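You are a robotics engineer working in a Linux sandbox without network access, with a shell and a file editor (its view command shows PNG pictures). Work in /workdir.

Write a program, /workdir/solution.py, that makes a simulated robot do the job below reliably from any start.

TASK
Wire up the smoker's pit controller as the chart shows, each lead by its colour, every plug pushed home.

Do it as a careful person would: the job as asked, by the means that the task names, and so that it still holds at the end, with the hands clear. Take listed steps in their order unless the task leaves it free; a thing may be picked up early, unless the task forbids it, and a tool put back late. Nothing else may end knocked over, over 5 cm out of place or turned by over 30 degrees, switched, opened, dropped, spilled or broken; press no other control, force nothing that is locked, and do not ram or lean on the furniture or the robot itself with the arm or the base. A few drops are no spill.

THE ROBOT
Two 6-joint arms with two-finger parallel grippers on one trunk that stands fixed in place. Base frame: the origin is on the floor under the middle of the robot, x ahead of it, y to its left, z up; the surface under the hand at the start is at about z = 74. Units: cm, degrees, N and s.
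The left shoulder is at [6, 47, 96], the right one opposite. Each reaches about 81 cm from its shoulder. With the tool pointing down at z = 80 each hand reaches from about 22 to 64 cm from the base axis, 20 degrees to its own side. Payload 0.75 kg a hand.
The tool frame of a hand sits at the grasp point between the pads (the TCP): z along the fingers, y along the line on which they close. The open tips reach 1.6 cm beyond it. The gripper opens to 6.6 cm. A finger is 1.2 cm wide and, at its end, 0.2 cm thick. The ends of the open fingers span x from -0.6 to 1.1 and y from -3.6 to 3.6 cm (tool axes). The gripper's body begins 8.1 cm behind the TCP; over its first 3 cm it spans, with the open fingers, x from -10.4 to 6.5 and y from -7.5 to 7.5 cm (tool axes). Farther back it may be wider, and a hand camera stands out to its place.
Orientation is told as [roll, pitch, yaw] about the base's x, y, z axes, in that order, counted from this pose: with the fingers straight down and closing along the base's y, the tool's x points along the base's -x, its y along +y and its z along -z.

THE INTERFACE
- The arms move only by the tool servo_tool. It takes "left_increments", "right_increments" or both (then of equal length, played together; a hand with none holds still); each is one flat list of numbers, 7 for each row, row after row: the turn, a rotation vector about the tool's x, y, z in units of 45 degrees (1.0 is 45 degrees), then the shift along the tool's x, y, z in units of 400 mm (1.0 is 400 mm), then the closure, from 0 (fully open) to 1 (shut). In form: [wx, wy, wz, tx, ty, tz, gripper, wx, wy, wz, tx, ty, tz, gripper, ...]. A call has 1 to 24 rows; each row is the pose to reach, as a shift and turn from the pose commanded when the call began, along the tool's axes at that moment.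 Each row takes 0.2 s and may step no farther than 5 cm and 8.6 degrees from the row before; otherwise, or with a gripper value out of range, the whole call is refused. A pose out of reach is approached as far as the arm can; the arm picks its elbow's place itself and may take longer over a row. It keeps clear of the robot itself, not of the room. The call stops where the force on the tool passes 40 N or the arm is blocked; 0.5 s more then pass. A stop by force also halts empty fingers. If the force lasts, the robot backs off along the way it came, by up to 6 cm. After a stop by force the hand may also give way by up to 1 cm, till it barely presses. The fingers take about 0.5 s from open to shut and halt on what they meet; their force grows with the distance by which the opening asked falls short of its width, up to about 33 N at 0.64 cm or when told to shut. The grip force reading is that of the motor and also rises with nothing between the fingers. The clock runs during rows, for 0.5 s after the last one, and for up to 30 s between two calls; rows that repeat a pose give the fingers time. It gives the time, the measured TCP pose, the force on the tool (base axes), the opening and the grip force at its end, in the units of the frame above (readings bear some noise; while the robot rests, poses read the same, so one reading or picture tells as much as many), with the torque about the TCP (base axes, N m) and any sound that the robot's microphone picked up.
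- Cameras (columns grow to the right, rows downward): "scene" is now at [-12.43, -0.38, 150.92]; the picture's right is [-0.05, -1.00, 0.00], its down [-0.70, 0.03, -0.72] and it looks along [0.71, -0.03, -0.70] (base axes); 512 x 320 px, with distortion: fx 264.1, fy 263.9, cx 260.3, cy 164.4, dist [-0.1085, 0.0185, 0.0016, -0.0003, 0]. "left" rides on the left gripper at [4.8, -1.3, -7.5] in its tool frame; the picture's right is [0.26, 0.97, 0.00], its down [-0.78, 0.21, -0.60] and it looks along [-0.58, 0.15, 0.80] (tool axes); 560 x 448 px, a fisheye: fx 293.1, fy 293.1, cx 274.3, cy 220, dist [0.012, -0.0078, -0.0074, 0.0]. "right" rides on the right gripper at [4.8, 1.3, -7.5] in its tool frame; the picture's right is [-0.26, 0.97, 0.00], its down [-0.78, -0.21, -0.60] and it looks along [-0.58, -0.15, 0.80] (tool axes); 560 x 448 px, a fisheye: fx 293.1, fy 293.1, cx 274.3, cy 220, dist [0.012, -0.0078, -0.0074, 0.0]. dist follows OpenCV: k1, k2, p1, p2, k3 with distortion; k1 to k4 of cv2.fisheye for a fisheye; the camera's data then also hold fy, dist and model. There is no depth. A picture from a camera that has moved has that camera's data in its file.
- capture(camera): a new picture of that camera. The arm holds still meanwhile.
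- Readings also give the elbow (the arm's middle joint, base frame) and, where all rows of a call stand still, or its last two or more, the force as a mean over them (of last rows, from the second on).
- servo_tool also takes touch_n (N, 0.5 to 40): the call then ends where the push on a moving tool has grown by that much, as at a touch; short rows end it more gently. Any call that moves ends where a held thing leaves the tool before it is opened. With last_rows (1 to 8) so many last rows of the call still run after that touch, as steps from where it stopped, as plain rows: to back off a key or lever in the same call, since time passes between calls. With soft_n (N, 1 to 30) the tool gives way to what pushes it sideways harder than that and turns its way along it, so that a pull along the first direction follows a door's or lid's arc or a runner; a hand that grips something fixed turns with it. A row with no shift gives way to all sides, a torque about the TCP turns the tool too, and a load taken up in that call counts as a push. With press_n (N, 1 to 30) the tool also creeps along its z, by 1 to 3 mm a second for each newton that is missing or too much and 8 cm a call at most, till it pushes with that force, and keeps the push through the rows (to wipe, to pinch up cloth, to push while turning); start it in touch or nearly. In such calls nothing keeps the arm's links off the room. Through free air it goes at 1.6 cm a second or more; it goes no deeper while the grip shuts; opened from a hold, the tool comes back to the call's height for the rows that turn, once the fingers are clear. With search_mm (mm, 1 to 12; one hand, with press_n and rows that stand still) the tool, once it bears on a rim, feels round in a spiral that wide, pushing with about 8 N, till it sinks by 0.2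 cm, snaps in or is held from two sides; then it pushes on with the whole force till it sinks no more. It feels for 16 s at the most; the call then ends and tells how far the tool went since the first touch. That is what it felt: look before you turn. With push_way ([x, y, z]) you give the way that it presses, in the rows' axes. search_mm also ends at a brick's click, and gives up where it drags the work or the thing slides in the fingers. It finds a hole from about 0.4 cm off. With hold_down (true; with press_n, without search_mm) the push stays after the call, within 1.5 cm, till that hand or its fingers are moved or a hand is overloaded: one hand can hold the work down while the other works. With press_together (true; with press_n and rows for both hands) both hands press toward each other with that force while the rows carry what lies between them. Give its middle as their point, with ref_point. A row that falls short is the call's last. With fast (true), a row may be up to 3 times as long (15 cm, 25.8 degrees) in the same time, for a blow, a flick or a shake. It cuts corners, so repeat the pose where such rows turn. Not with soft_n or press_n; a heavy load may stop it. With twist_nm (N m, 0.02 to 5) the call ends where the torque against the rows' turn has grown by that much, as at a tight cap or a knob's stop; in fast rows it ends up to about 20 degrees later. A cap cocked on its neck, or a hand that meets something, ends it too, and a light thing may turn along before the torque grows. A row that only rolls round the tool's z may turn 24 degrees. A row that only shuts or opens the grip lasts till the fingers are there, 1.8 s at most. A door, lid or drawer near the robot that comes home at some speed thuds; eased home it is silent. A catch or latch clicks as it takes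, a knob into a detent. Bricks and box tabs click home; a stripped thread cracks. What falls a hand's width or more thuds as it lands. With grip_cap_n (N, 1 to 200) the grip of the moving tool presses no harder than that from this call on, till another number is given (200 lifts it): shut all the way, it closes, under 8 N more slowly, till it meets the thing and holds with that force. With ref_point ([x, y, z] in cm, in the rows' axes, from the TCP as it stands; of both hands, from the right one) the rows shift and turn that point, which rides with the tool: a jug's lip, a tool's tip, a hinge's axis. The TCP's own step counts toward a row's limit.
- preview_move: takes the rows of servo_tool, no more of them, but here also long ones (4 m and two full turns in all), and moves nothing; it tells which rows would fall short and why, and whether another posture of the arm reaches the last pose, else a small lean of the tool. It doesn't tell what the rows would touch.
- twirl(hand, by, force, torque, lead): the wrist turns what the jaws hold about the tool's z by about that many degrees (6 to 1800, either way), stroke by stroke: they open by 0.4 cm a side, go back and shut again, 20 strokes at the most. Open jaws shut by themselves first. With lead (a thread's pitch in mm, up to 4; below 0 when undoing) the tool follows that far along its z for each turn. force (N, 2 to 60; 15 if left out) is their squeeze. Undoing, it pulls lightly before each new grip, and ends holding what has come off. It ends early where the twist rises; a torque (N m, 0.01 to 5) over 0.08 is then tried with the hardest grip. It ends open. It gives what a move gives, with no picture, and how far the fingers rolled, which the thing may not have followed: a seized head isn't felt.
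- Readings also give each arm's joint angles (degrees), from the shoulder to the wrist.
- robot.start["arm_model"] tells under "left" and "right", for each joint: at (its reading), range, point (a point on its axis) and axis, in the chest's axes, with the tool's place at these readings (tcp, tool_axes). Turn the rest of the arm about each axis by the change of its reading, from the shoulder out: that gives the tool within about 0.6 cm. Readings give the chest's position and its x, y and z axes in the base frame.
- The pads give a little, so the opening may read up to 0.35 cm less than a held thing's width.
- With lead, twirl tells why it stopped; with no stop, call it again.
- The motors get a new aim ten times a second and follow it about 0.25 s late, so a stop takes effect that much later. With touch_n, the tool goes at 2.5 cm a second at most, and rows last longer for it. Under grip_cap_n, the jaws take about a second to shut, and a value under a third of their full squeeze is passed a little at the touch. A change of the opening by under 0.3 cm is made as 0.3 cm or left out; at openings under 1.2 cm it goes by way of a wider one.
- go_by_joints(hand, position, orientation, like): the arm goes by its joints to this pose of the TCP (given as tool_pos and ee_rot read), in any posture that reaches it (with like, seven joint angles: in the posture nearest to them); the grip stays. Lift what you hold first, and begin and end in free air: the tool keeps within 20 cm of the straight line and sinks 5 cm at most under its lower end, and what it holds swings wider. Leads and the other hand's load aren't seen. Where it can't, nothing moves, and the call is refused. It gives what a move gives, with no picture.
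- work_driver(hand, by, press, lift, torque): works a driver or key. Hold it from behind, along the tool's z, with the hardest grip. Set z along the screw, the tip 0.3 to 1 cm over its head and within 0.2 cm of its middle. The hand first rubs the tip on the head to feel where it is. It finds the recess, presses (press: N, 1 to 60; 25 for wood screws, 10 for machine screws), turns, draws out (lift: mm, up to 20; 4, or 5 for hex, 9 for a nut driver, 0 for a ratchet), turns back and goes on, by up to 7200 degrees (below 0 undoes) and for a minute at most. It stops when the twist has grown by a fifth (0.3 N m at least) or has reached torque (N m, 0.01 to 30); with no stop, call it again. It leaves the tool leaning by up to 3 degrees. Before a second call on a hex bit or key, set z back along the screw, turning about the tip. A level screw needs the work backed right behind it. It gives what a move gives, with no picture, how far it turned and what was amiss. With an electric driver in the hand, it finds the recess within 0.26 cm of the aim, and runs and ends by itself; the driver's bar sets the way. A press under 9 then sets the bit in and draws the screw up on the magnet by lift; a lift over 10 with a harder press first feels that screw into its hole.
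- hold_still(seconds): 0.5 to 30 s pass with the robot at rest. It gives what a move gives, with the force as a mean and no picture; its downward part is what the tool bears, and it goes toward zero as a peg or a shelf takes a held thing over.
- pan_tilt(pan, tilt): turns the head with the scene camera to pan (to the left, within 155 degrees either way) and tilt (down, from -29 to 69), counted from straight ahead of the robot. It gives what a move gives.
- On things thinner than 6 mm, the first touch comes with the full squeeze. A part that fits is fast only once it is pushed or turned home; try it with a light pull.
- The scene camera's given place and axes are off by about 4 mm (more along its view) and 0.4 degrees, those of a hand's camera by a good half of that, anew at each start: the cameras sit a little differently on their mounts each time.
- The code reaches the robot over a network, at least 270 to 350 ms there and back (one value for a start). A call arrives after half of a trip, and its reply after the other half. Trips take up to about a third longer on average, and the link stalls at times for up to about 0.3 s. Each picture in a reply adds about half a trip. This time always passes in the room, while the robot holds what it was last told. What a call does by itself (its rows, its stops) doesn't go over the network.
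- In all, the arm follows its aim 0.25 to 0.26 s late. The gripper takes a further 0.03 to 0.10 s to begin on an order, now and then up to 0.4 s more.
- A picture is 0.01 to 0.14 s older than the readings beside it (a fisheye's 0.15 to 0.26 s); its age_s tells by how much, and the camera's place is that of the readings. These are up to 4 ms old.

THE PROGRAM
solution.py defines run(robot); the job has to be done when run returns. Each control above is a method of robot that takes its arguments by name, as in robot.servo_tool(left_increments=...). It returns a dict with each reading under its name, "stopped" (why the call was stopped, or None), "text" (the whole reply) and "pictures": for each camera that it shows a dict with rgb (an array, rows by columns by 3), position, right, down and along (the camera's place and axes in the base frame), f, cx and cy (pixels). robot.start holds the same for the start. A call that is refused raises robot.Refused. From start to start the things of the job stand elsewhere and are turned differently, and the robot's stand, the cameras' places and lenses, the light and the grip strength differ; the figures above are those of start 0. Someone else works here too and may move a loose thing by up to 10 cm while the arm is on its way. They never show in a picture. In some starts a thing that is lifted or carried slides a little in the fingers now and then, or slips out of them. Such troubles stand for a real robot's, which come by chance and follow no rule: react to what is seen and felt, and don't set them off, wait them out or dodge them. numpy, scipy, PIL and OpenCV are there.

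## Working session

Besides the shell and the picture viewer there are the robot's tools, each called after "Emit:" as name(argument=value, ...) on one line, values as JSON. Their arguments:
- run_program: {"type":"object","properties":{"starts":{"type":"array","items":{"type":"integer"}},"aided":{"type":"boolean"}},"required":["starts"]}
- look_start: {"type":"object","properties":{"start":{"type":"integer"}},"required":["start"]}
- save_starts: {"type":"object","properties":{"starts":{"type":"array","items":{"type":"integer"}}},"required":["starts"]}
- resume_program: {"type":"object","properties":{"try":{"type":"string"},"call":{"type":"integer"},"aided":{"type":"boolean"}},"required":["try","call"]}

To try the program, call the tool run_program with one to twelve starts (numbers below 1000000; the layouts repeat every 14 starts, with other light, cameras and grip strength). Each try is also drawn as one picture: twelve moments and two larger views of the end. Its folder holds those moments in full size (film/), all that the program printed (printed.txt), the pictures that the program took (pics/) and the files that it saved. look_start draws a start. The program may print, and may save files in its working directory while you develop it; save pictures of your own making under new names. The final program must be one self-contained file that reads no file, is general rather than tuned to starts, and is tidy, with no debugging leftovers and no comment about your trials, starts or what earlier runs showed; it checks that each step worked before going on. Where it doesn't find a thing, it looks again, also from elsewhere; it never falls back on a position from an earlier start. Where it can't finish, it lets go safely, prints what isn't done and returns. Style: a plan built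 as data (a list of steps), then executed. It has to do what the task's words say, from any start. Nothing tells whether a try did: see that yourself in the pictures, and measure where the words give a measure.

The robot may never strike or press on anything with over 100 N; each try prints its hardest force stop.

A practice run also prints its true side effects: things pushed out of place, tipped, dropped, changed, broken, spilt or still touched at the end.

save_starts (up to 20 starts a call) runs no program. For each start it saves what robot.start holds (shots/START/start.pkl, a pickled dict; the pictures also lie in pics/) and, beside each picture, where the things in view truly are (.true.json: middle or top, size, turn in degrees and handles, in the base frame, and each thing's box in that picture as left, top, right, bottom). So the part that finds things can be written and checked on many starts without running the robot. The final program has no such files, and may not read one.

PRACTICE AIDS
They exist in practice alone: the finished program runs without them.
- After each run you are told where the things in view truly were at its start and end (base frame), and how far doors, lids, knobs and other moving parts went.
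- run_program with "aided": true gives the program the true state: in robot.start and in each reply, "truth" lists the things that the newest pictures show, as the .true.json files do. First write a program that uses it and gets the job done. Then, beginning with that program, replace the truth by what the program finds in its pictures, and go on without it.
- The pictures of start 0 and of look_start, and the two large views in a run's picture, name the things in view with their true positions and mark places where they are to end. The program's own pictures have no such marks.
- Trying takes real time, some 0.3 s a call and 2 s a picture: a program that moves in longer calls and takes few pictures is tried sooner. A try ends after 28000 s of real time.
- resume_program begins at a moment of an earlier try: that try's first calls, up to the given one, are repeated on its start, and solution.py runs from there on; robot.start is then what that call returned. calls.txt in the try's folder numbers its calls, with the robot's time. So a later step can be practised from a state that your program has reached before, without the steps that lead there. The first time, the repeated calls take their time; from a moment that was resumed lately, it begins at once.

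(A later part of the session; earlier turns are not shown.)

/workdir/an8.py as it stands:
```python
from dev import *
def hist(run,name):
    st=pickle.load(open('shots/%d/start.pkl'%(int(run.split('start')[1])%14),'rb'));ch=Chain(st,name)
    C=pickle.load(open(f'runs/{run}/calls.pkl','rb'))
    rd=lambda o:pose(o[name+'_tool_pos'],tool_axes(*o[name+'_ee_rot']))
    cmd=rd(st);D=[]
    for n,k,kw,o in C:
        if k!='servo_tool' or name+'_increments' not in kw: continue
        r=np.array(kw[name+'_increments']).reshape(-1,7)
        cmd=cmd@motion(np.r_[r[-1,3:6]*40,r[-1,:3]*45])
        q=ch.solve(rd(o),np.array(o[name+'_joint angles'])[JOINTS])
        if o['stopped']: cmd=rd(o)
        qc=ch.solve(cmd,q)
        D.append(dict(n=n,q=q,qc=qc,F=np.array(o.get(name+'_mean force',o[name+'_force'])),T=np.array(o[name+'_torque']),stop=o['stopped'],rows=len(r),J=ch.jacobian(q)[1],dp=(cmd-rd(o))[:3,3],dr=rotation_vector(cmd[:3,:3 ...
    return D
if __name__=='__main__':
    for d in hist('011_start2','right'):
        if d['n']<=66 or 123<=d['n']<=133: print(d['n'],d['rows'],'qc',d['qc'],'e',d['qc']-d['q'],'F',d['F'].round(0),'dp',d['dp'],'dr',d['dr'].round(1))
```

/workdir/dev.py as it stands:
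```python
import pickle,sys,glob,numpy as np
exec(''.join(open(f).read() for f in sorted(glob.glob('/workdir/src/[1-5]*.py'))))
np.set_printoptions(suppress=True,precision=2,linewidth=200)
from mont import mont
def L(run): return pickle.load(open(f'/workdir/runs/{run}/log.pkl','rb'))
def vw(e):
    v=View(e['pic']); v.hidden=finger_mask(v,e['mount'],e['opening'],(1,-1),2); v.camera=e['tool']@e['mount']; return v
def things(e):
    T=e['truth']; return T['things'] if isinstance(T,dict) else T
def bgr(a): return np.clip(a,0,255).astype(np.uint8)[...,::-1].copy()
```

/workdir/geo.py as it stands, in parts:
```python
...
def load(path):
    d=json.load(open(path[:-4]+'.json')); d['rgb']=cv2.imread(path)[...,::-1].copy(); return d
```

```bash
cd /workdir; sed -n 20,125p runs/008_start0/dbg.txt | cut -c1-220; python3 - <<'E'
from an8 import *
for run,name in (('011_start2','right'),('011_start2','left'),('011_start7','left'),('011_start7','right')):
    print(run,name)
    for d in hist(run,name):
        if d['F'][0]<-14 and d['F'][2]<14: 
            tau=np.degrees(d['J'][:3]).T@d['F']/100
            print(d['n'],'e',(d['qc']-d['q']),'F',d['F'].round(0),'T',d['T'],'tau',tau.round(1),'dp',d['dp'].round(1),'STOP' if d['stop'] else '')
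E
```

```text
err [-0.02  0.08  0.   -0.17  0.13  0.33] [-1.5  5.9  4.6]
open 1.19 33.2 err [ 0.08  0.    0.03 -0.18  0.26  0.34]
  #25 look left n=38/52 plates=33 surprise=0.4  jump [-0.02  0.07 -0.05 -0.03 -0.08  0.11]
  #27 look left n=66/76 plates=50 surprise=0.7  jump [-0.09  0.06 -0.06 -0.04 -0.17 -0.1 ]
inhand [ 0.05  0.02 -0.    1.2   1.57 -2.09] 33 45 sd [0.07 0.02 0.05 1.07 1.02 0.47] open 1.19
   mine [42.69 14.77 79.1 ] [ 1.6  1.4 16.4] true [([42.1, 14.6, 79.1], 17.0, 91)]
  #29 look left n=118/154 plates=75 surprise=0.6  jump [-0.03  0.06  0.03 -0.15 -0.04 -0.02]
inhand [-0.17  0.    0.11 -0.53  0.41  1.34] 38 46 sd [0.07 0.02 0.05 1.12 1.   0.43] open 1.19
   mine [49.07 13.44 78.96] [-1.   0.3  2.3] true [([48.6, 13.3, 78.9], 2.0, 93)]
  #31 look left n=118/150 plates=72 surprise=0.2  jump [-0.08  0.   -0.02 -0.09 -0.04  0.01]
inhand [-0.05 -0.    0.01 -1.19  0.74  0.35] 38 46 sd [0.06 0.02 0.05 0.99 0.89 0.44] open 1.19
   mine [50.2  13.41 78.56] [-1.5  0.9  0.6] true [([49.7, 13.3, 78.4], 0.0, 93)]
tip 1.4 [-1.5   0.14 -0.12] [ 0.09 -0.15 -0.27] [-8.9  9.3  2.1] [-0.89  0.99 -1.   -1.    1.   -1.  ]
tip 1.0 [-1.16 -0.11  0.  ] [-0.22  0.03  0.17] [-9.5  9.1  3.3] [-1.    0.99 -1.    1.    1.   -1.  ]
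tip 0.7 [-0.59  0.1  -0.04] [-0.12  0.32 -0.15] [-8.1  7.2  4.3] [-1.    0.99 -1.    1.   -1.   -1.  ]
tip 0.4 [-0.23 -0.01  0.08] [ 0.25 -0.29  0.08] [-7.2  6.3  3.3] [-0.05  1.   -1.   -1.   -1.    0.51]
tip 0.15 [-0.17  0.09  0.01] [-0.07  0.03 -0.41] [-9.8  8.9  2.8] [-0.53  1.   -1.    1.    1.   -1.  ]
   #37 ['the left tool went since the first touch: [0.73, -0.05, 0.03]', 'heard: snap', 'stopped in row 4 (left hand): the force on the tool passed its limit at 40 N (the readings are from after the stop); the commanded 
pressed {'press_n': 20, 'search_mm': 4} [ 0.81 -0.03 -0.18] [-0.8 -2.1  5.9] 1.18 t 67.9
  #38 look left n=146/174 plates=106 surprise=0.3  jump [-0.07  0.03 -0.02 -0.06  0.08  0.06]
inhand [-0.2  -0.02  0.08  0.82 -2.18 -0.34] 39 48 sd [0.09 0.02 0.06 0.88 1.28 0.42] open 1.18
   mine [52.9  13.45 78.58] [2.1 0.4 0.9] true [([52.6, 13.3, 78.4], 2.0, 93)]
before opening [ 0.86 -0.   -0.13] [-0.8 -2.1  5.9]
opened [ 0.91 -0.06 -0.15] [ 6.5 -5.4  1.1]
  #40 look left n=135/164 plates=96 surprise=5.9  jump [-0.05  0.01 -0.02 -0.05 -0.    0.08]
  #42 look left n=225/258 plates=174 surprise=0.4  jump [-0.05  0.04 -0.1  -0.09  0.02 -0.01]
TRUE [([52.6, 13.4, 78.4], 1.0, 92), ([45.8, 4.8, 74.6], 24.0, 90)]
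===== red battery OUT
  #44 look left n=106/119 plates=62 surprise=3.0  jump [ 0.03  0.13 -0.13 -0.22  0.07  0.05]
TRUE [([52.6, 13.4, 78.4], 1.0, 92), ([45.8, 4.8, 74.6], 24.0, 90)]
  #46 look left n=152/183 plates=92 surprise=1.3  jump [-0.02 -0.08 -0.14  0.22 -0.14  0.02]
  #48 look left n=78/96 plates=61 surprise=1.9  jump [ 0.12 -0.02 -0.01  0.15 -0.12 -0.04]
plug [-8.35 -0.11 -3.86] [-0.   0.3 23.6] [ 0.44 -0.1  -0.01 -0.02  0.25  0.04] 51 60 true [45.8, 4.8, 74.6] 24.0 mine [46.23  4.89 74.58]
  #50 look left n=73/90 plates=60 surprise=0.8  jump [-0.    0.03  0.03 -0.09 -0.12 -0.01]
plug [-8.38 -0.11 -3.85] [ 0.7 -0.1 24.6] [-0.03  0.01  0.    0.68 -0.14  0.97] 62 69 true [45.8, 4.8, 74.6] 24.0 mine [46.18  4.91 74.61]
err [-0.01 -0.16  0.17  0.17  0.03 -0.06] [-9.7 15.6  4.1]
err [ 0.01  0.18  0.08 -0.15 -0.57 -0.09] [  6.6 -11.6   6.7]
err [ 0.09 -0.15 -0.17  0.15  0.14 -0.23] [-10.2  15.9   3.6]
  #57 look left n=78/90 plates=67 surprise=1.9  jump [-0.05  0.04  0.   -0.03 -0.06  0.06]
err [ 0.04 -0.11 -0.17  0.12  0.08 -0.18] [-10.2  15.9   3.6]
open 1.18 32.8 err [ 0.18 -0.19 -0.12  0.15  0.18 -0.3 ]
  #59 look left n=81/92 plates=75 surprise=1.3  jump [-0.07  0.05 -0.01 -0.07 -0.07  0.05]
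  #61 look left n=81/93 plates=69 surprise=0.7  jump [-0.07  0.06 -0.09 -0.13  0.   -0.1 ]
inhand [ 0.27 -0.16 -0.14  0.    2.62 -0.97] 29 42 sd [0.08 0.02 0.06 1.17 1.08 0.5 ] open 1.18
   mine [46.47  5.24 78.89] [ 1.   2.4 24.4] true [([45.8, 5.0, 79.0], 26.0, 88)]
  #63 look left n=50/74 plates=35 surprise=3.5  jump [-0.08  0.28  0.   -0.55 -0.1  -0.16]
inhand [-0.17  0.02  0.04 -2.43 -2.25  2.28] 41 46 sd [0.07 0.02 0.05 1.02 1.07 0.47] open 1.18
   mine [49.15 35.44 78.86] [-3.5 -2.5  2.9] true [([48.8, 35.1, 78.8], 1.0, 95)]
  #65 look left n=54/78 plates=35 surprise=0.1  jump [-0.06  0.04 -0.05 -0.1  -0.07  0.01]
inhand [ 0.12  0.03 -0.08 -0.97 -1.5   0.4 ] 44 48 sd [0.07 0.02 0.05 1.05 1.06 0.46] open 1.18
   mine [50.4  35.86 79.03] [-1.2 -2.1  0.8] true [([49.9, 35.5, 79.0], -1.0, 93)]
tip 1.4 [-1.36 -0.06 -0.16] [-0.03  0.21 -0.16] [-9.8  5.6  2.5] [ 0.56  0.97 -1.    1.    1.   -1.  ]
tip 1.0 [-1.05 -0.09 -0.1 ] [ 0.07 -0.02  0.18] [-9.5  3.5  4.4] [-1.    0.99 -1.    1.    1.   -1.  ]
tip 0.7 [-0.74 -0.04  0.03] [-0.02 -0.12  0.17] [-9.4  3.7  1.9] [-1.    0.99 -1.    1.    1.   -1.  ]
tip 0.4 [-0.4   0.07  0.07] [-0.25  0.1  -0.07] [-9.2  2.4  2.5] [-1.    0.99 -1.    1.    1.   -1.  ]
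tip 0.15 [-0.12 -0.04 -0.08] [ 0.4  -0.01  0.  ] [-8.3  1.8  3.4] [-1.  1. -1.  1. -1. -1.]
tip -0.1 [ 0.02  0.13 -0.05] [-9.1  3.9  3.7]
tip -0.35 [ 0.2   0.08 -0.1 ] [-9.6  3.9  4.5]
tip -0.6 [ 0.41  0.08 -0.11] [-16.5   6.1   4.7]
tip -0.8499999999999999 [ 0.6   0.08 -0.14] [-24.1   6.3  10.7]
   #75 ['heard: snap']
tip -1.0999999999999999 [ 1.    0.05 -0.15] [-24.8   7.3   9.1]
push tip [ 1.06  0.02 -0.23] [-35.    9.1  13.8] 1.19
  #77 look left n=54/77 plates=33 surprise=1.3  jump [-0.05  0.11 -0.1  -0.1  -0.01  0.06]
inhand [-0.08 -0.03  0.02  0.09 -0.51 -1.19] 33 47 sd [0.09 0.02 0.07 1.19 1.2  0.45] open 1.19
   mine [53.06 35.87 78.48] [-0.   0.1 -0.4] true [([52.6, 35.5, 78.5], -1.0, 91)]
before opening [ 1.07  0.13 -0.11] [-35.    9.1  13.8]
opened [ 1.93 -0.32  0.35] [-10.8   4.3   5.3]
  #79 look left n=56/82 plates=38 surprise=2.4  jump [-0.06  0.01  0.02  0.08  0.04  0.05]
  #81 look left n=81/102 plates=56 surprise=0.7  jump [-0.09  0.04 -0.05 -0.05  0.03  0.12]
TRUE [([52.6, 13.4, 78.4], 1.0, 92), ([52.6, 35.5, 78.5], 0.0, 90)]
===== yellow hub PIT
  #83 look left n=101/111 plates=61 surprise=4.1  jump [-0.02 -0.06 -0.08  0.31 -0.06  0.09]
TRUE [([42.6, 45.0, 74.6], 28.0, 90), ([47.4, 36.2, 74.6], 28.0, 90)]
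  #85 look left n=34/49 plates=20 surprise=0.6  jump [ 0.01  0.13 -0.02 -0.2   0.07  0.15]
plug [-6.95 31.31 -3.83] [-0.8 -0.2 27.8] [ 0.01  0.17  0.02 -0.81 -0.21  0.25] 41 60 true [47.4, 36.2, 74.6] 28.0 mine [47.34 36.35 74.63]
  #87 look left n=13/27 plates=5 surprise=0.4 LOST jump [-0.06  0.04 -0.04 -0.03  0.03  0.05]
plug [-6.88 31.47 -3.86] [ 0.1 -0.  27.9] [ 0.13  0.11 -0.01  0.11 -0.02  0.11] 57 70 true [47.4, 36.2, 74.6] 28.0 mine [47.4  36.51 74.6 ]
err [ 0.02 -0.09  0.03 -0.08  0.04  0.01] [-8.2  1.6  5.8]
err [-0.08 -0.13 -0.02  0.05 -0.16 -0.08] [-3.8  0.7  4.7]
err [-0.02 -0.01 -0.02 -0.01  0.04 -0.17] [ 7.9 -2.8 -3.2]
  #94 look left n=9/18 plates=1 surprise=0.4 LOST jump [-0.06  0.08 -0.02 -0.02  0.02  0.06]
err [-0.07  0.06 -0.04 -0.02  0.06 -0.11] [ 7.9 -2.8 -3.2]
open 1.19 33.0 err [ 0.08  0.14 -0.06 -0.41 -0.06 -0.34]
  #96 look left n=8/17 plates=4 surprise=0.6 LOST jump [-0.06  0.08 -0.04 -0.05  0.05  0.07]
  #98 look left n=25/41 plates=19 surprise=0.4  jump [-0.04  0.1  -0.07 -0.03 -0.12  0.16]
inhand [-0.23  0.18  0.22 -1.44  1.6  -0.66] 18 46 sd [0.1  0.03 0.08 1.23 1.28 1.38] open 1.19
   mine [46.8  36.72 79.3 ] [-0.6  2.2 27.4] true [([46.9, 36.5, 79.2], 29.0, 91)]
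  #100 look left n=59/87 plates=25 surprise=2.9  jump [-0.04 -0.06  0.07  0.03  0.08 -0.3 ]
inhand [-0.05 -0.01  0.01  0.25 -0.44  2.32] 19 48 sd [0.1  0.02 0.07 1.23 1.25 0.42] open 1.19
   mine [48.73 27.04 78.99] [-0.4 -1.2  3.3] true [([48.7, 26.8, 79.0], 3.0, 94)]
  #102 look left n=55/85 plates=26 surprise=0.6  jump [-0.06  0.02 -0.03 -0.19 -0.01 -0.01]
inhand [ 0.05 -0.   -0.01 -0.07 -1.51 -0.18] 19 48 sd [0.1  0.02 0.07 1.22 1.28 0.43] open 1.19
   mine [49.86 26.96 78.48] [ 0.1 -1.3  0.6] true [([49.7, 26.7, 78.5], 0.0, 93)]
tip 1.4 [-1.45  0.03 -0.12] [-0.04  0.34  0.08] [-9.1  5.2  2.9] [-1.    0.98 -1.    1.    1.   -1.  ]
tip 1.0 [-1.04  0.06 -0.07] [-0.02  0.14  0.07] [-9.   6.   3.3] [-1.    0.99 -1.   -0.46  1.   -1.  ]
tip 0.7 [-0.78 -0.01 -0.05] [ 0.08 -0.06  0.06] [-9.6  5.8  3.2] [-1.  1. -1.  1.  1. -1.]
tip 0.4 [-0.35  0.04 -0.01] [-0.05 -0.14 -0.38] [-8.8  5.5  3. ] [-1.    0.99 -1.    1.    1.   -1.  ]
tip 0.15 [-0.16 -0.03 -0.03] [-0.09  0.11  0.25] [-10.8   5.5   3.6] [-1.    0.99 -1.    1.    1.   -1.  ]
pressed {'press_n': 6} [ 0.83 -0.02 -0.09] [-16.4   8.5   6.8] 1.18 t 173.0
pressed {'press_n': 12} [ 1.01 -0.03 -0.15] [-23.9   9.7  10.8] 1.18 t 176.4
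pressed {'press_n': 18} [ 1.06 -0.02 -0.28] [-26.9   9.2  13.3] 1.18 t 179.6
   #111 ['stopped in row 3 (left hand): the force on the tool passed its limit at 40 N (the readings are from after the stop); the commanded pose is now the measured one']
pressed {'press_n': 24} [ 1.06 -0.   -0.31] [-3.1  1.2  4.7] 1.18 t 180.9
  #112 look left n=46/83 plates=20 surprise=0.4  jump [-0.07  0.06 -0.02  0.02  0.04  0.06]
inhand [-0.15 -0.03  0.09  0.25 -2.18 -0.59] 27 52 sd [0.07 0.02 0.06 1.3  1.19 0.65] open 1.18
011_start2 right
59 e [-0.56 -0.33 -1.38 -1.84 -1.57  1.01] F [-25.  -2.   2.] T [-0.18  0.4   0.01] tau [ 1.6  3.4 10.   0.7  4.3 -0. ] dp [ 1.7 -0.1  1.1] 
60 e [-0.74 -0.84 -1.65 -1.93 -1.94  0.98] F [-32.  -3.  -1.] T [-0.11  0.26  0.06] tau [ 1.9  5.9 13.7  0.9  5.8 -0. ] dp [ 2.2 -0.1  1.6] 
61 e [-0.87 -0.48 -1.72 -1.95 -2.2   0.83] F [-32.  -2.   4.] T [-0.26  0.64 -0.02] tau [ 2.3  3.3 12.1  0.9  5.4 -0. ] dp [ 2.2 -0.1  1.4] 
62 e [-0.86 -1.57 -2.08 -1.9  -2.58  0.78] F [-33.  -3.  -2.] T [-0.35  0.85  0.01] tau [ 2.1  6.3 14.1  1.   5.9 -0. ] dp [2.8 0.1 2.5] 
78 e [-0.39 -0.4  -0.96 -1.48 -1.02  0.71] F [-16.  -1.  -1.] T [-0.23  0.55 -0.01] tau [ 1.1  3.   6.9  0.6  2.9 -0. ] dp [ 1.2 -0.1  0.9] 
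79 e [-0.39 -0.57 -1.43 -1.45 -1.61  0.16] F [-23.  -3.  -2.] T [-0.08  0.54 -0.19] tau [ 1.1  4.3  9.8  0.7  4.1 -0. ] dp [1.8 0.2 1.3] 
80 e [-0.68 -0.7  -1.39 -0.59 -1.33 -0.57] F [-23.  -3.  -3.] T [-0.12  0.68 -0.16] tau [ 1.   4.8 10.2  0.7  4.2 -0. ] dp [1.7 0.  1.3] 
81 e [-0.99 -0.64 -1.7  -2.   -1.57  1.21] F [-25.  -1.  -1.] T [-0.21  0.68 -0.03] tau [ 2.3  4.5 10.5  0.9  4.3 -0. ] dp [ 2.1 -0.3  1.5] 
82 e [-1.19 -1.1  -2.25 -1.78 -2.17  0.8 ] F [-35.  -1.  -3.] T [-0.12  0.82 -0.06] tau [ 2.9  6.9 14.9  1.2  6.  -0. ] dp [ 2.7 -0.2  2.2] 
97 e [-0.54 -0.22 -0.77 -1.3  -1.26  0.59] F [-18.  -3.  -1.] T [-0.11  0.32  0.03] tau [ 0.6  3.4  7.8  0.5  3.2 -0. ] dp [ 1.1 -0.1  0.7] 
98 e [-0.63 -0.35 -0.87 -0.94 -0.92  0.01] F [-16.  -1.   0.] T [-0.1   0.42 -0.06] tau [ 1.3  2.3  6.3  0.5  2.5 -0. ] dp [ 1.1 -0.2  0.8] 
99 e [-0.83 -1.67 -1.61 -0.82 -1.46  0.16] F [-21.  -1.  -9.] T [-0.16  0.55 -0.02] tau [ 1.6  7.4 10.9  0.8  4.  -0. ] dp [2.1 0.  2.2] 
100 e [-0.88 -0.47 -1.87 -1.13 -1.65  0.13] F [-31.  -3.   0.] T [0.01 0.1  0.07] tau [ 1.8  4.9 12.7  0.9  5.2 -0. ] dp [ 2.1 -0.1  1.5] 
132 e [-1.09 -0.79 -0.9  -1.36 -0.83  0.18] F [-20.  -9.   1.] T [-0.15  0.28 -0.09] tau [2.9 2.9 7.1 1.7 2.7 0. ] dp [ 1.5 -0.   1.4] 
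147 e [-1.41 -0.89 -1.16 -0.84 -0.59 -0.51] F [-17.  -7.  -4.] T [-0.12  0.48 -0.13] tau [2.7 4.9 7.2 1.7 2.2 0. ] dp [ 1.7 -0.2  1.6] 
148 e [-2.09 -0.19 -0.78 -1.61 -0.73  0.33] F [-28. -11.   4.] T [-0.07  0.19  0.07] tau [4.9 2.5 8.7 2.2 3.4 0. ] dp [ 1.9 -1.   0.8] 
149 e [-2.9  -0.39 -0.85 -1.99 -0.55  0.21] F [-26.  -2.   2.] T [-0.14  0.47 -0.07] tau [ 7.9  2.   6.3  2.4  1.6 -0. ] dp [ 2.5 -1.7  1. ] 
011_start2 left
184 e [-1.36 -0.25 -1.11 -1.6   0.17  0.32] F [-18.   3.  -0.] T [0.06 0.29 0.03] tau [ 2.9  2.8  6.6  1.1  0.8 -0. ] dp [1.4 0.6 0.8] 
185 e [-1.64 -0.48 -1.24 -1.77  0.62  0.5 ] F [-16.  -1.  -4.] T [0.03 0.42 0.1 ] tau [ 4.   4.   6.1  1.1 -0.  -0. ] dp [1.6 0.9 1.1] 
186 e [-1.87 -0.38 -1.3  -2.77 -0.1   1.27] F [-27.   6.  -0.] T [-0.13  0.28 -0.28] tau [ 3.7  4.2 10.3  1.6  1.5 -0. ] dp [1.8 0.8 1.1] 
218 e [-1.25 -0.99 -0.63 -1.66 -1.01 -0.49] F [-15.   9.  -1.] T [0.22 0.39 0.34] tau [3.3 3.1 5.2 1.7 2.3 0. ] dp [1.7 0.2 1.7] 
234 e [-1.31 -1.   -0.75 -1.65 -0.8  -0.08] F [-21.  16.  -3.] T [-0.06  0.04 -0.07] tau [2.9 5.6 8.7 2.2 4.1 0. ] dp [1.8 0.3 1.7] 
248 e [-1.44 -1.19 -0.71 -1.9  -1.    0.11] F [-18.  13.  -5.] T [0.32 0.33 0.19] tau [2.9 6.2 8.1 2.1 3.4 0. ] dp [2.  0.3 2. ] 
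249 e [-2.53  0.73 -0.72 -1.93 -0.57 -0.16] F [-29.  18.   9.] T [-0.22  0.13  0.07] tau [ 5.5 -0.2  6.9  2.2  4.5  0. ] dp [ 2.5  1.7 -0.1] 
250 e [-3.23 -0.8  -0.34 -2.31 -0.18  0.44] F [-21.   1.  -3.] T [-0.11  0.16 -0.31] tau [ 8.6  3.8  5.   2.7  1.3 -0. ] dp [3.2 2.2 1.3] 
297 e [-1.33  0.02 -0.95 -0.42  0.05 -0.01] F [-15.   4.   0.] T [ 0.15  0.1  -0.09] tau [ 3.1  2.   4.9  1.2  1.1 -0. ] dp [1.2 0.5 0.5] 
298 e [-1.66 -0.27 -0.96 -0.68 -0.16  0.19] F [-17.   5.  -1.] T [ 0.09  0.15 -0.1 ] tau [ 3.2  3.   6.   1.4  1.4 -0. ] dp [1.5 0.7 0.8] 
299 e [-2.25 -0.14 -0.84 -1.13  0.02  0.18] F [-16.  -0.   0.] T [0.06 0.3  0.07] tau [ 5.   1.7  4.3  1.4  0.5 -0. ] dp [1.8 1.3 0.7] 
300 e [-2.7  -1.16 -1.53 -1.41 -0.33  0.17] F [-23.   1.  -6.] T [ 0.33  0.37 -0.02] tau [ 6.5  5.7  8.1  2.2  1.  -0. ] dp [2.6 1.  2. ] 
301 e [-2.71 -0.21 -1.77 -1.43 -0.09 -0.35] F [-31.   6.   3.] T [-0.17  0.38 -0.16] tau [ 6.8  2.6  9.   2.3  2.  -0. ] dp [2.5 1.2 1.2] 
330 e [-1.29 -0.26 -0.54 -0.39 -0.14 -0.19] F [-15.  15.   1.] T [-0.15 -0.04 -0.23] tau [1.3 2.7 5.4 1.4 3.5 0. ] dp [1.3 0.6 0.7] 
331 e [-2.05 -0.27 -0.45 -1.02 -0.26 -0.12] F [-15.   5.   2.] T [0.26 0.15 0.06] tau [4.9 0.9 2.8 1.6 1.5 0. ] dp [2.1 1.2 0.7] 
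332 e [-2.26 -1.18 -0.99 -1.55 -0.11 -0.03] F [-15.   4.  -4.] T [0.17 0.35 0.04] tau [ 5.6  4.5  4.6  2.2  1.4 -0. ] dp [2.6 1.1 2.1] 
333 e [-3.23 -0.72 -0.93 -2.11 -0.87  0.04] F [-26.  14.   1.] T [0.29 0.36 0.22] tau [7.  3.4 6.6 2.8 3.5 0. ] dp [3.5 1.7 1.7] 
334 e [-4.2  -1.34 -1.21 -2.76 -1.23 -0.34] F [-29.  11.  -2.] T [0.2  0.63 0.28] tau [9.6 5.4 7.5 3.6 3.2 0. ] dp [4.6 2.2 2.7] 
362 e [-1.91 -0.03 -0.85 -1.63 -0.57  0.37] F [-19.  13.  -0.] T [0.26 0.25 0.25] tau [4.  3.6 5.9 2.  3.  0. ] dp [2.2 0.9 0.8] 
363 e [-3.33 -0.24 -1.17 -2.44 -0.63  0.04] F [-28.  13.  -0.] T [0.27 0.41 0.2 ] tau [7.9 4.4 7.4 3.1 3.4 0. ] dp [3.6 1.9 1.4] 
378 e [-1.78 -0.59 -1.35 -2.14 -0.82 -0.11] F [-20.  13.  -3.] T [0.3  0.45 0.36] tau [4.5 5.3 6.9 2.4 3.1 0. ] dp [2.4 0.5 1.8] 
391 e [-0.94  0.63 -0.3  -0.91  0.06  0.51] F [-14.  16.   1.] T [-0.13 -0.09 -0.18] tau [0.4 2.7 5.4 1.3 3.5 0. ] dp [ 1.   0.8 -0.4] 
392 e [-2.14  0.14 -0.11 -1.85 -0.11  0.6 ] F [-20.  15.  -0.] T [-0.12  0.05 -0.24] tau [3.7 3.8 6.5 2.2 3.6 0. ] dp [2.2 1.6 0.2] 
394 e [-3.01 -1.13 -0.91 -2.61 -0.62  0.22] F [-26.  17.  -6.] T [-0.11  0.27 -0.26] tau [5.7 8.3 9.9 3.4 4.3 0. ] dp [3.5 1.5 2.3] 
398 e [ 0.43  0.97 -0.48 -0.25 -0.89 -0.1 ] F [-17.  27.   7.] T [-0.09 -0.17 -0.08] tau [-2.9  0.8  6.5  0.7  5.7  0. ] dp [-0.3 -0.6 -0.7] 
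011_start7 left
300 e [-0.64 -1.15 -0.53 -3.73 -0.39  2.43] F [-16.   4.   0.] T [0.17 0.41 0.27] tau [ 1.   2.5  6.2  0.6  1.5 -0. ] dp [1.1 0.2 1.5] 
301 e [-1.11 -1.18 -0.66 -3.57 -0.09  2.16] F [-18.   3.   1.] T [-0.26  0.28  0.01] tau [ 1.8  2.5  6.9  0.7  1.5 -0. ] dp [1.3 0.6 1.5] 
302 e [-1.73 -1.47 -0.83 -4.3  -0.4   2.78] F [-24.   2.  -0.] T [0.29 0.46 0.05] tau [ 3.3  3.9  9.2  1.   1.7 -0. ] dp [1.7 1.  1.9] 
303 e [-1.76 -1.52 -0.72 -4.7  -0.56  3.39] F [-21.   1.  -3.] T [0.34 0.44 0.08] tau [ 3.3  4.6  8.4  1.   1.3 -0. ] dp [1.7 1.  2. ] 
338 e [-1.47 -1.57  0.08 -2.45 -1.12  0.69] F [-16.   7.  -4.] T [0.22 0.55 0.28] tau [ 3.   4.8  6.4  1.7  2.5 -0. ] dp [1.8 0.8 2. ] 
339 e [-1.85 -0.92 -0.29 -2.75 -1.01  0.79] F [-24.  12.   0.] T [0.28 0.4  0.23] tau [ 4.2  3.8  7.7  2.   3.6 -0. ] dp [2.1 1.1 1.6] 
340 e [-2.6  -0.91 -0.15 -3.19 -0.73  1.07] F [-30.  12.   0.] T [-0.23  0.24 -0.19] tau [ 6.3  4.4  8.9  2.6  3.9 -0. ] dp [2.6 2.  1.5] 
372 e [-1.19 -0.12  0.17 -2.57 -0.19  1.7 ] F [-14.   4.   4.] T [-0.2   0.13 -0.06] tau [ 1.8 -0.1  3.9  0.7  1.3 -0. ] dp [0.8 1.  0.2] 
374 e [-2.09 -0.65 -0.4  -3.49 -0.58  2.23] F [-23.   4.   0.] T [ 0.03  0.22 -0.17] tau [ 4.   3.3  7.9  1.4  2.  -0. ] dp [1.7 1.4 1.1] 
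375 e [-2.47 -1.3  -0.31 -3.57 -0.37  1.87] F [-21.   0.  -3.] T [0.13 0.52 0.12] tau [ 5.2  4.2  7.2  1.5  1.2 -0. ] dp [2.  1.8 1.7] 
405 e [-1.88 -2.11  0.43 -2.84 -1.18  1.03] F [-23.  15.  -5.] T [-0.01  0.48  0.01] tau [ 2.9  7.3  9.3  2.2  4.4 -0. ] dp [2.3 1.2 2.5] 
406 e [-3.36 -0.7   1.35 -3.13 -0.78  1.59] F [-26.   7.   4.] T [ 0.07  0.08 -0.1 ] tau [ 7.9  1.2  4.9  2.3  2.6 -0. ] dp [2.8 3.2 0.4] 
011_start7 right
61 e [-0.85 -0.74 -0.86 -2.5  -0.62  1.49] F [-14.  -1.  -2.] T [-0.17  0.36 -0.04] tau [ 1.7  3.3  6.1  0.7  1.9 -0. ] dp [ 1.3 -0.4  1.2] 
62 e [-0.8  -0.54 -1.2  -2.45 -0.13  1.56] F [-16.  -1.  -2.] T [-0.25  0.51 -0.09] tau [ 2.   3.3  6.5  0.7  2.  -0. ] dp [ 1.3 -0.4  1.2] 
63 e [-0.9  -0.72 -1.65 -2.29 -0.44  1.02] F [-18.  -2.  -1.] T [-0.25  0.61 -0.19] tau [ 2.   3.4  7.3  0.8  2.3 -0. ] dp [ 1.7 -0.3  1.6] 
64 e [-1.27 -1.43 -2.1  -1.95 -0.99  0.1 ] F [-23.  -2.  -6.] T [-0.2   0.65 -0.19] tau [ 2.6  6.5 10.6  1.1  3.1 -0. ] dp [ 2.3 -0.2  2.5] 
65 e [-1.73 -1.09 -2.3  -2.71 -1.41  0.62] F [-36.  -3.   2.] T [-0.18  0.55 -0.31] tau [ 4.1  4.6 13.1  1.4  4.2 -0. ] dp [ 2.6 -0.6  2.5] 
66 e [-0.6   1.38 -0.72 -2.48  0.21  1.21] F [-15.  -2.  11.] T [ 0.12 -0.17 -0.09] tau [ 1.3 -3.1  2.6  0.3  1.3  0. ] dp [ 0.4 -0.7 -0.7] 
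97 e [-0.62 -2.08 -1.3  -2.   -1.65 -0.22] F [-18. -11.  -5.] T [-0.46  0.52 -0.42] tau [1.8 6.  8.  1.7 3.4 0. ] dp [1.8 0.8 3.3] 
98 e [0. 0. 0. 0. 0. 0.] F [-28. -18.   4.] T [ 0.16 -0.3   0.13] tau [2.8 2.7 8.9 1.9 4.9 0. ] dp [0. 0. 0.] STOP
113 e [-1.77 -1.08 -1.25 -1.78 -0.4   0.12] F [-17.  -5.  -6.] T [-0.15  0.42 -0.05] tau [4.4 5.8 6.7 2.1 2.  0. ] dp [ 2.2 -0.7  2.1] 
114 e [-2.75  0.42 -1.32 -2.08 -0.22  0.3 ] F [-24.  -4.   4.] T [-0.35  0.5  -0.27] tau [7.5 0.7 4.8 2.1 1.9 0. ] dp [ 2.6 -1.9  0.6] 
131 e [-1.96 -0.83 -1.52 -1.77 -0.84 -0.51] F [-29. -15.  -1.] T [-0.13  0.23  0.06] tau [ 4.3  5.6 10.2  2.7  4.2  0. ] dp [ 2.4 -0.6  2. ] 
132 e [-3.02  0.61 -1.32 -1.69 -0.39 -0.52] F [-30. -10.   6.] T [0.3  0.26 0.17] tau [7.4 0.7 6.6 2.5 3.  0. ] dp [ 2.7 -2.   0.4] 
133 e [0. 0. 0. 0. 0. 0.] F [-38. -14.   2.] T [ 0.1  -0.1   0.09] tau [ 8.2  4.2 10.4  3.4  4.3  0. ] dp [0. 0. 0.] STOP
147 e [-0.77  0.52 -0.39 -0.82 -0.29  0.5 ] F [-16. -11.   4.] T [-0.19  0.05 -0.1 ] tau [1.6 0.4 4.5 1.1 2.6 0. ] dp [ 0.7 -0.5 -0.2] 
149 e [-1.71 -0.9  -1.06 -2.06 -1.05 -0.04] F [-23.  -9.  -1.] T [-0.49  0.41 -0.29] tau [5.1 4.  7.2 2.3 2.7 0. ] dp [ 2.1 -0.5  1.9] 
150 e [0. 0. 0. 0. 0. 0.] F [-35. -17.   2.] T [ 0.21 -0.13  0.2 ] tau [ 5.8  4.3 10.6  3.   4.7  0. ] dp [0. 0. 0.] STOP
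164 e [-1.35 -0.78 -1.01 -1.44 -0.83 -0.67] F [-19.  -8.  -1.] T [-0.1   0.35 -0.21] tau [3.7 3.7 6.3 1.9 2.3 0. ] dp [ 1.7 -0.3  1.6] 
165 e [-1.52 -0.09 -1.1  -1.31  0.03  0.23] F [-17.  -4.   0.] T [-0.23  0.34 -0.1 ] tau [4.6 2.1 4.4 1.6 1.4 0. ] dp [ 1.7 -0.8  0.9] 
166 e [-2.49 -0.01 -1.07 -1.79 -0.07  0.59] F [-24.  -8.  -0.] T [-0.17  0.25  0.  ] tau [5.5 3.8 7.2 2.3 2.5 0. ] dp [ 2.4 -1.7  0.9] 
167 e [-3.5   0.05 -1.14 -2.22 -0.33  0.41] F [-26.  -3.   0.] T [-0.17  0.5  -0.16] tau [8.7 2.9 5.9 2.6 1.4 0. ] dp [ 3.1 -2.5  0.9] 
168 e [-3.82 -0.64 -1.7  -2.47 -0.55 -0.24] F [-28.  -1.  -3.] T [-0.18  0.39 -0.1 ] tau [10.2  4.5  6.9  3.   1.2 -0. ] dp [ 3.7 -2.4  2. ] 
```

View /workdir/runs/011_start7/film.png

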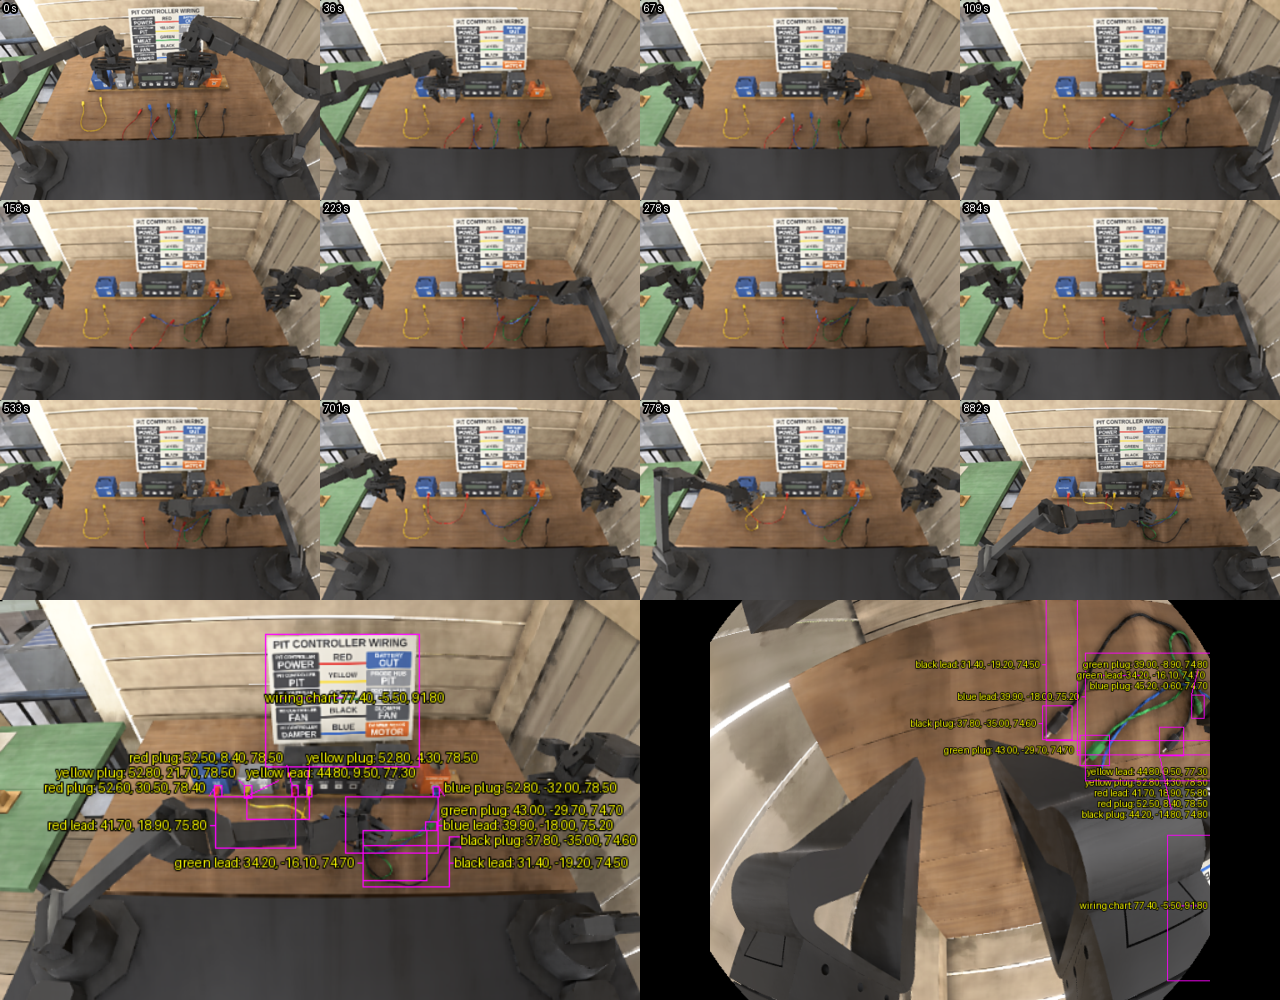

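```bash
cd /workdir; cat t5.py; python3 - <<'E'
import json,glob
for s in range(14):
    f=glob.glob(f'shots/{s}/pics/*scene.true.json')[0]
    T=json.load(open(f)); T=T['things'] if isinstance(T,dict) else T
    if s==0: print([t['name'] for t in T])
    print(s,' | '.join('%s %s'%(c[0:3],' '.join('(%.0f,%.0f,%.0f)'%(t['centre'][0],t['centre'][1],(t['yaw']+90+180)%360-180) for t in T if t['name']==c+' plug')) for c in ('yellow','red','blue','green','black')))
E
```

```text
from dev import *
import json,time
BO={0:(54,5.2),1:(54,-5.2),2:(49,-5.2),3:(54,0),4:(54,0),5:(54,5.2),6:(54,-5.2),7:(54,0),8:(54.5,-5),9:(54,0),10:(54,-5.2),11:(54,0),12:(54,0),13:(54,0)}
for s in range(14):
    st=pickle.load(open(f'shots/{s}/start.pkl','rb'))
    H=[Hand(type('R',(),dict(start=st)),n) for n in('left','right')]
    for h in H:h.begin([*BO[s],78.5,0])
    T=json.load(open(glob.glob(f'shots/{s}/pics/*scene*.true.json')[0])); T=T['things'] if isinstance(T,dict) else T
    out=[]
    for c in ('blue','red','yellow','green','black'):
        P=sorted([inverse(H[0].board_of(H[0].state))@pose([*t['centre'][:2],74.65],angles(yaw=t['yaw']+90)) for t in T if t['name']==c+' plug'],key=lambda p:p[1,3])
        for p,k in zip(P,sorted(CHART[c],key=SOCKET_Y.get)):
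            W=ways_into(H,c,k);w=best_way(W,p)
            out.append(k.split()[0][:3]+k.split()[1][:3]+':'+(f'{w[1].name[0]}{w[2]}' if w else f'--{len(W)}'))
    print(s,' '.join(out))
['yellow lead', 'yellow plug', 'yellow plug', 'red lead', 'red plug', 'red plug', 'blue lead', 'blue plug', 'blue plug', 'green lead', 'green plug', 'green plug', 'black lead', 'black plug', 'black plug', 'wiring chart']
0 yel (43,45,28) (47,36,28) | red (42,14,19) (46,5,18) | blu (45,9,-1) (45,-1,-5) | gre (43,-8,-33) (38,-17,-33) | bla (49,-21,-17) (46,-30,-17)
1 yel (38,34,3) (39,24,3) | red (43,13,-3) (42,3,-3) | blu (46,-3,10) (48,-13,10) | gre (40,-16,21) (43,-26,21) | bla (44,-33,9) (45,-43,9)
2 yel (38,34,31) (43,25,31) | red (42,20,-4) (41,10,-2) | blu (38,3,16) (40,-7,16) | gre (39,-16,8) (41,-26,8) | bla (40,-34,17) (43,-43,17)
3 yel (37,36,27) (42,27,27) | red (45,12,-1) (45,2,-1) | blu (45,5,-4) (45,-5,2) | gre (37,-2,33) (43,-11,35) | bla (41,-28,18) (44,-38,18)
4 yel (44,38,-20) (40,28,-20) | red (43,23,19) (46,13,16) | blu (45,5,-10) (43,-4,-11) | gre (49,-8,1) (49,-18,1) | bla (40,-28,-9) (38,-38,-9)
5 yel (44,43,9) (46,33,9) | red (43,27,20) (46,18,19) | blu (47,12,4) (49,2,6) | gre (43,-4,3) (43,-14,0) | bla (41,-22,-30) (36,-31,-30)
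6 yel (42,36,-11) (38,29,-14) | red (46,19,-20) (41,10,-27) | blu (44,1,16) (47,-9,16) | gre (34,-6,36) (40,-14,36) | bla (48,-36,10) (49,-46,10)
7 yel (45,43,16) (47,33,16) | red (38,10,-27) (33,1,-33) | blu (41,5,11) (42,-5,4) | gre (38,-9,-12) (37,-20,-11) | bla (42,-26,-25) (38,-35,-24)
8 yel (48,37,-28) (44,28,-28) | red (48,18,-6) (46,9,-8) | blu (46,1,-36) (40,-7,-36) | gre (46,-18,-21) (42,-27,-21) | bla (39,-31,-6) (38,-41,-6)
9 yel (45,39,-15) (43,29,-15) | red (43,12,-4) (43,1,6) | blu (44,6,-16) (40,-4,-26) | gre (39,-12,21) (41,-22,22) | bla (48,-26,-6) (48,-36,-6)
10 yel (34,23,27) (38,14,27) | red (47,15,11) (49,5,11) | blu (48,2,3) (49,-8,3) | gre (47,-13,0) (47,-23,0) | bla (39,-24,16) (42,-33,16)
11 yel (34,35,31) (39,26,31) | red (46,18,4) (47,8,6) | blu (48,3,-20) (44,-6,-22) | gre (37,-8,3) (38,-18,3) | bla (37,-28,5) (38,-38,5)
12 yel (48,37,-11) (46,27,-11) | red (46,19,-13) (44,9,-13) | blu (48,-4,-20) (44,-14,-20) | gre (43,-8,0) (43,-18,0) | bla (40,-29,26) (44,-38,26)
13 yel (39,39,14) (42,29,14) | red (40,13,0) (39,3,0) | blu (46,7,-1) (46,-3,-1) | gre (44,-13,27) (49,-22,28) | bla (48,-30,-36) (43,-38,-35)
```

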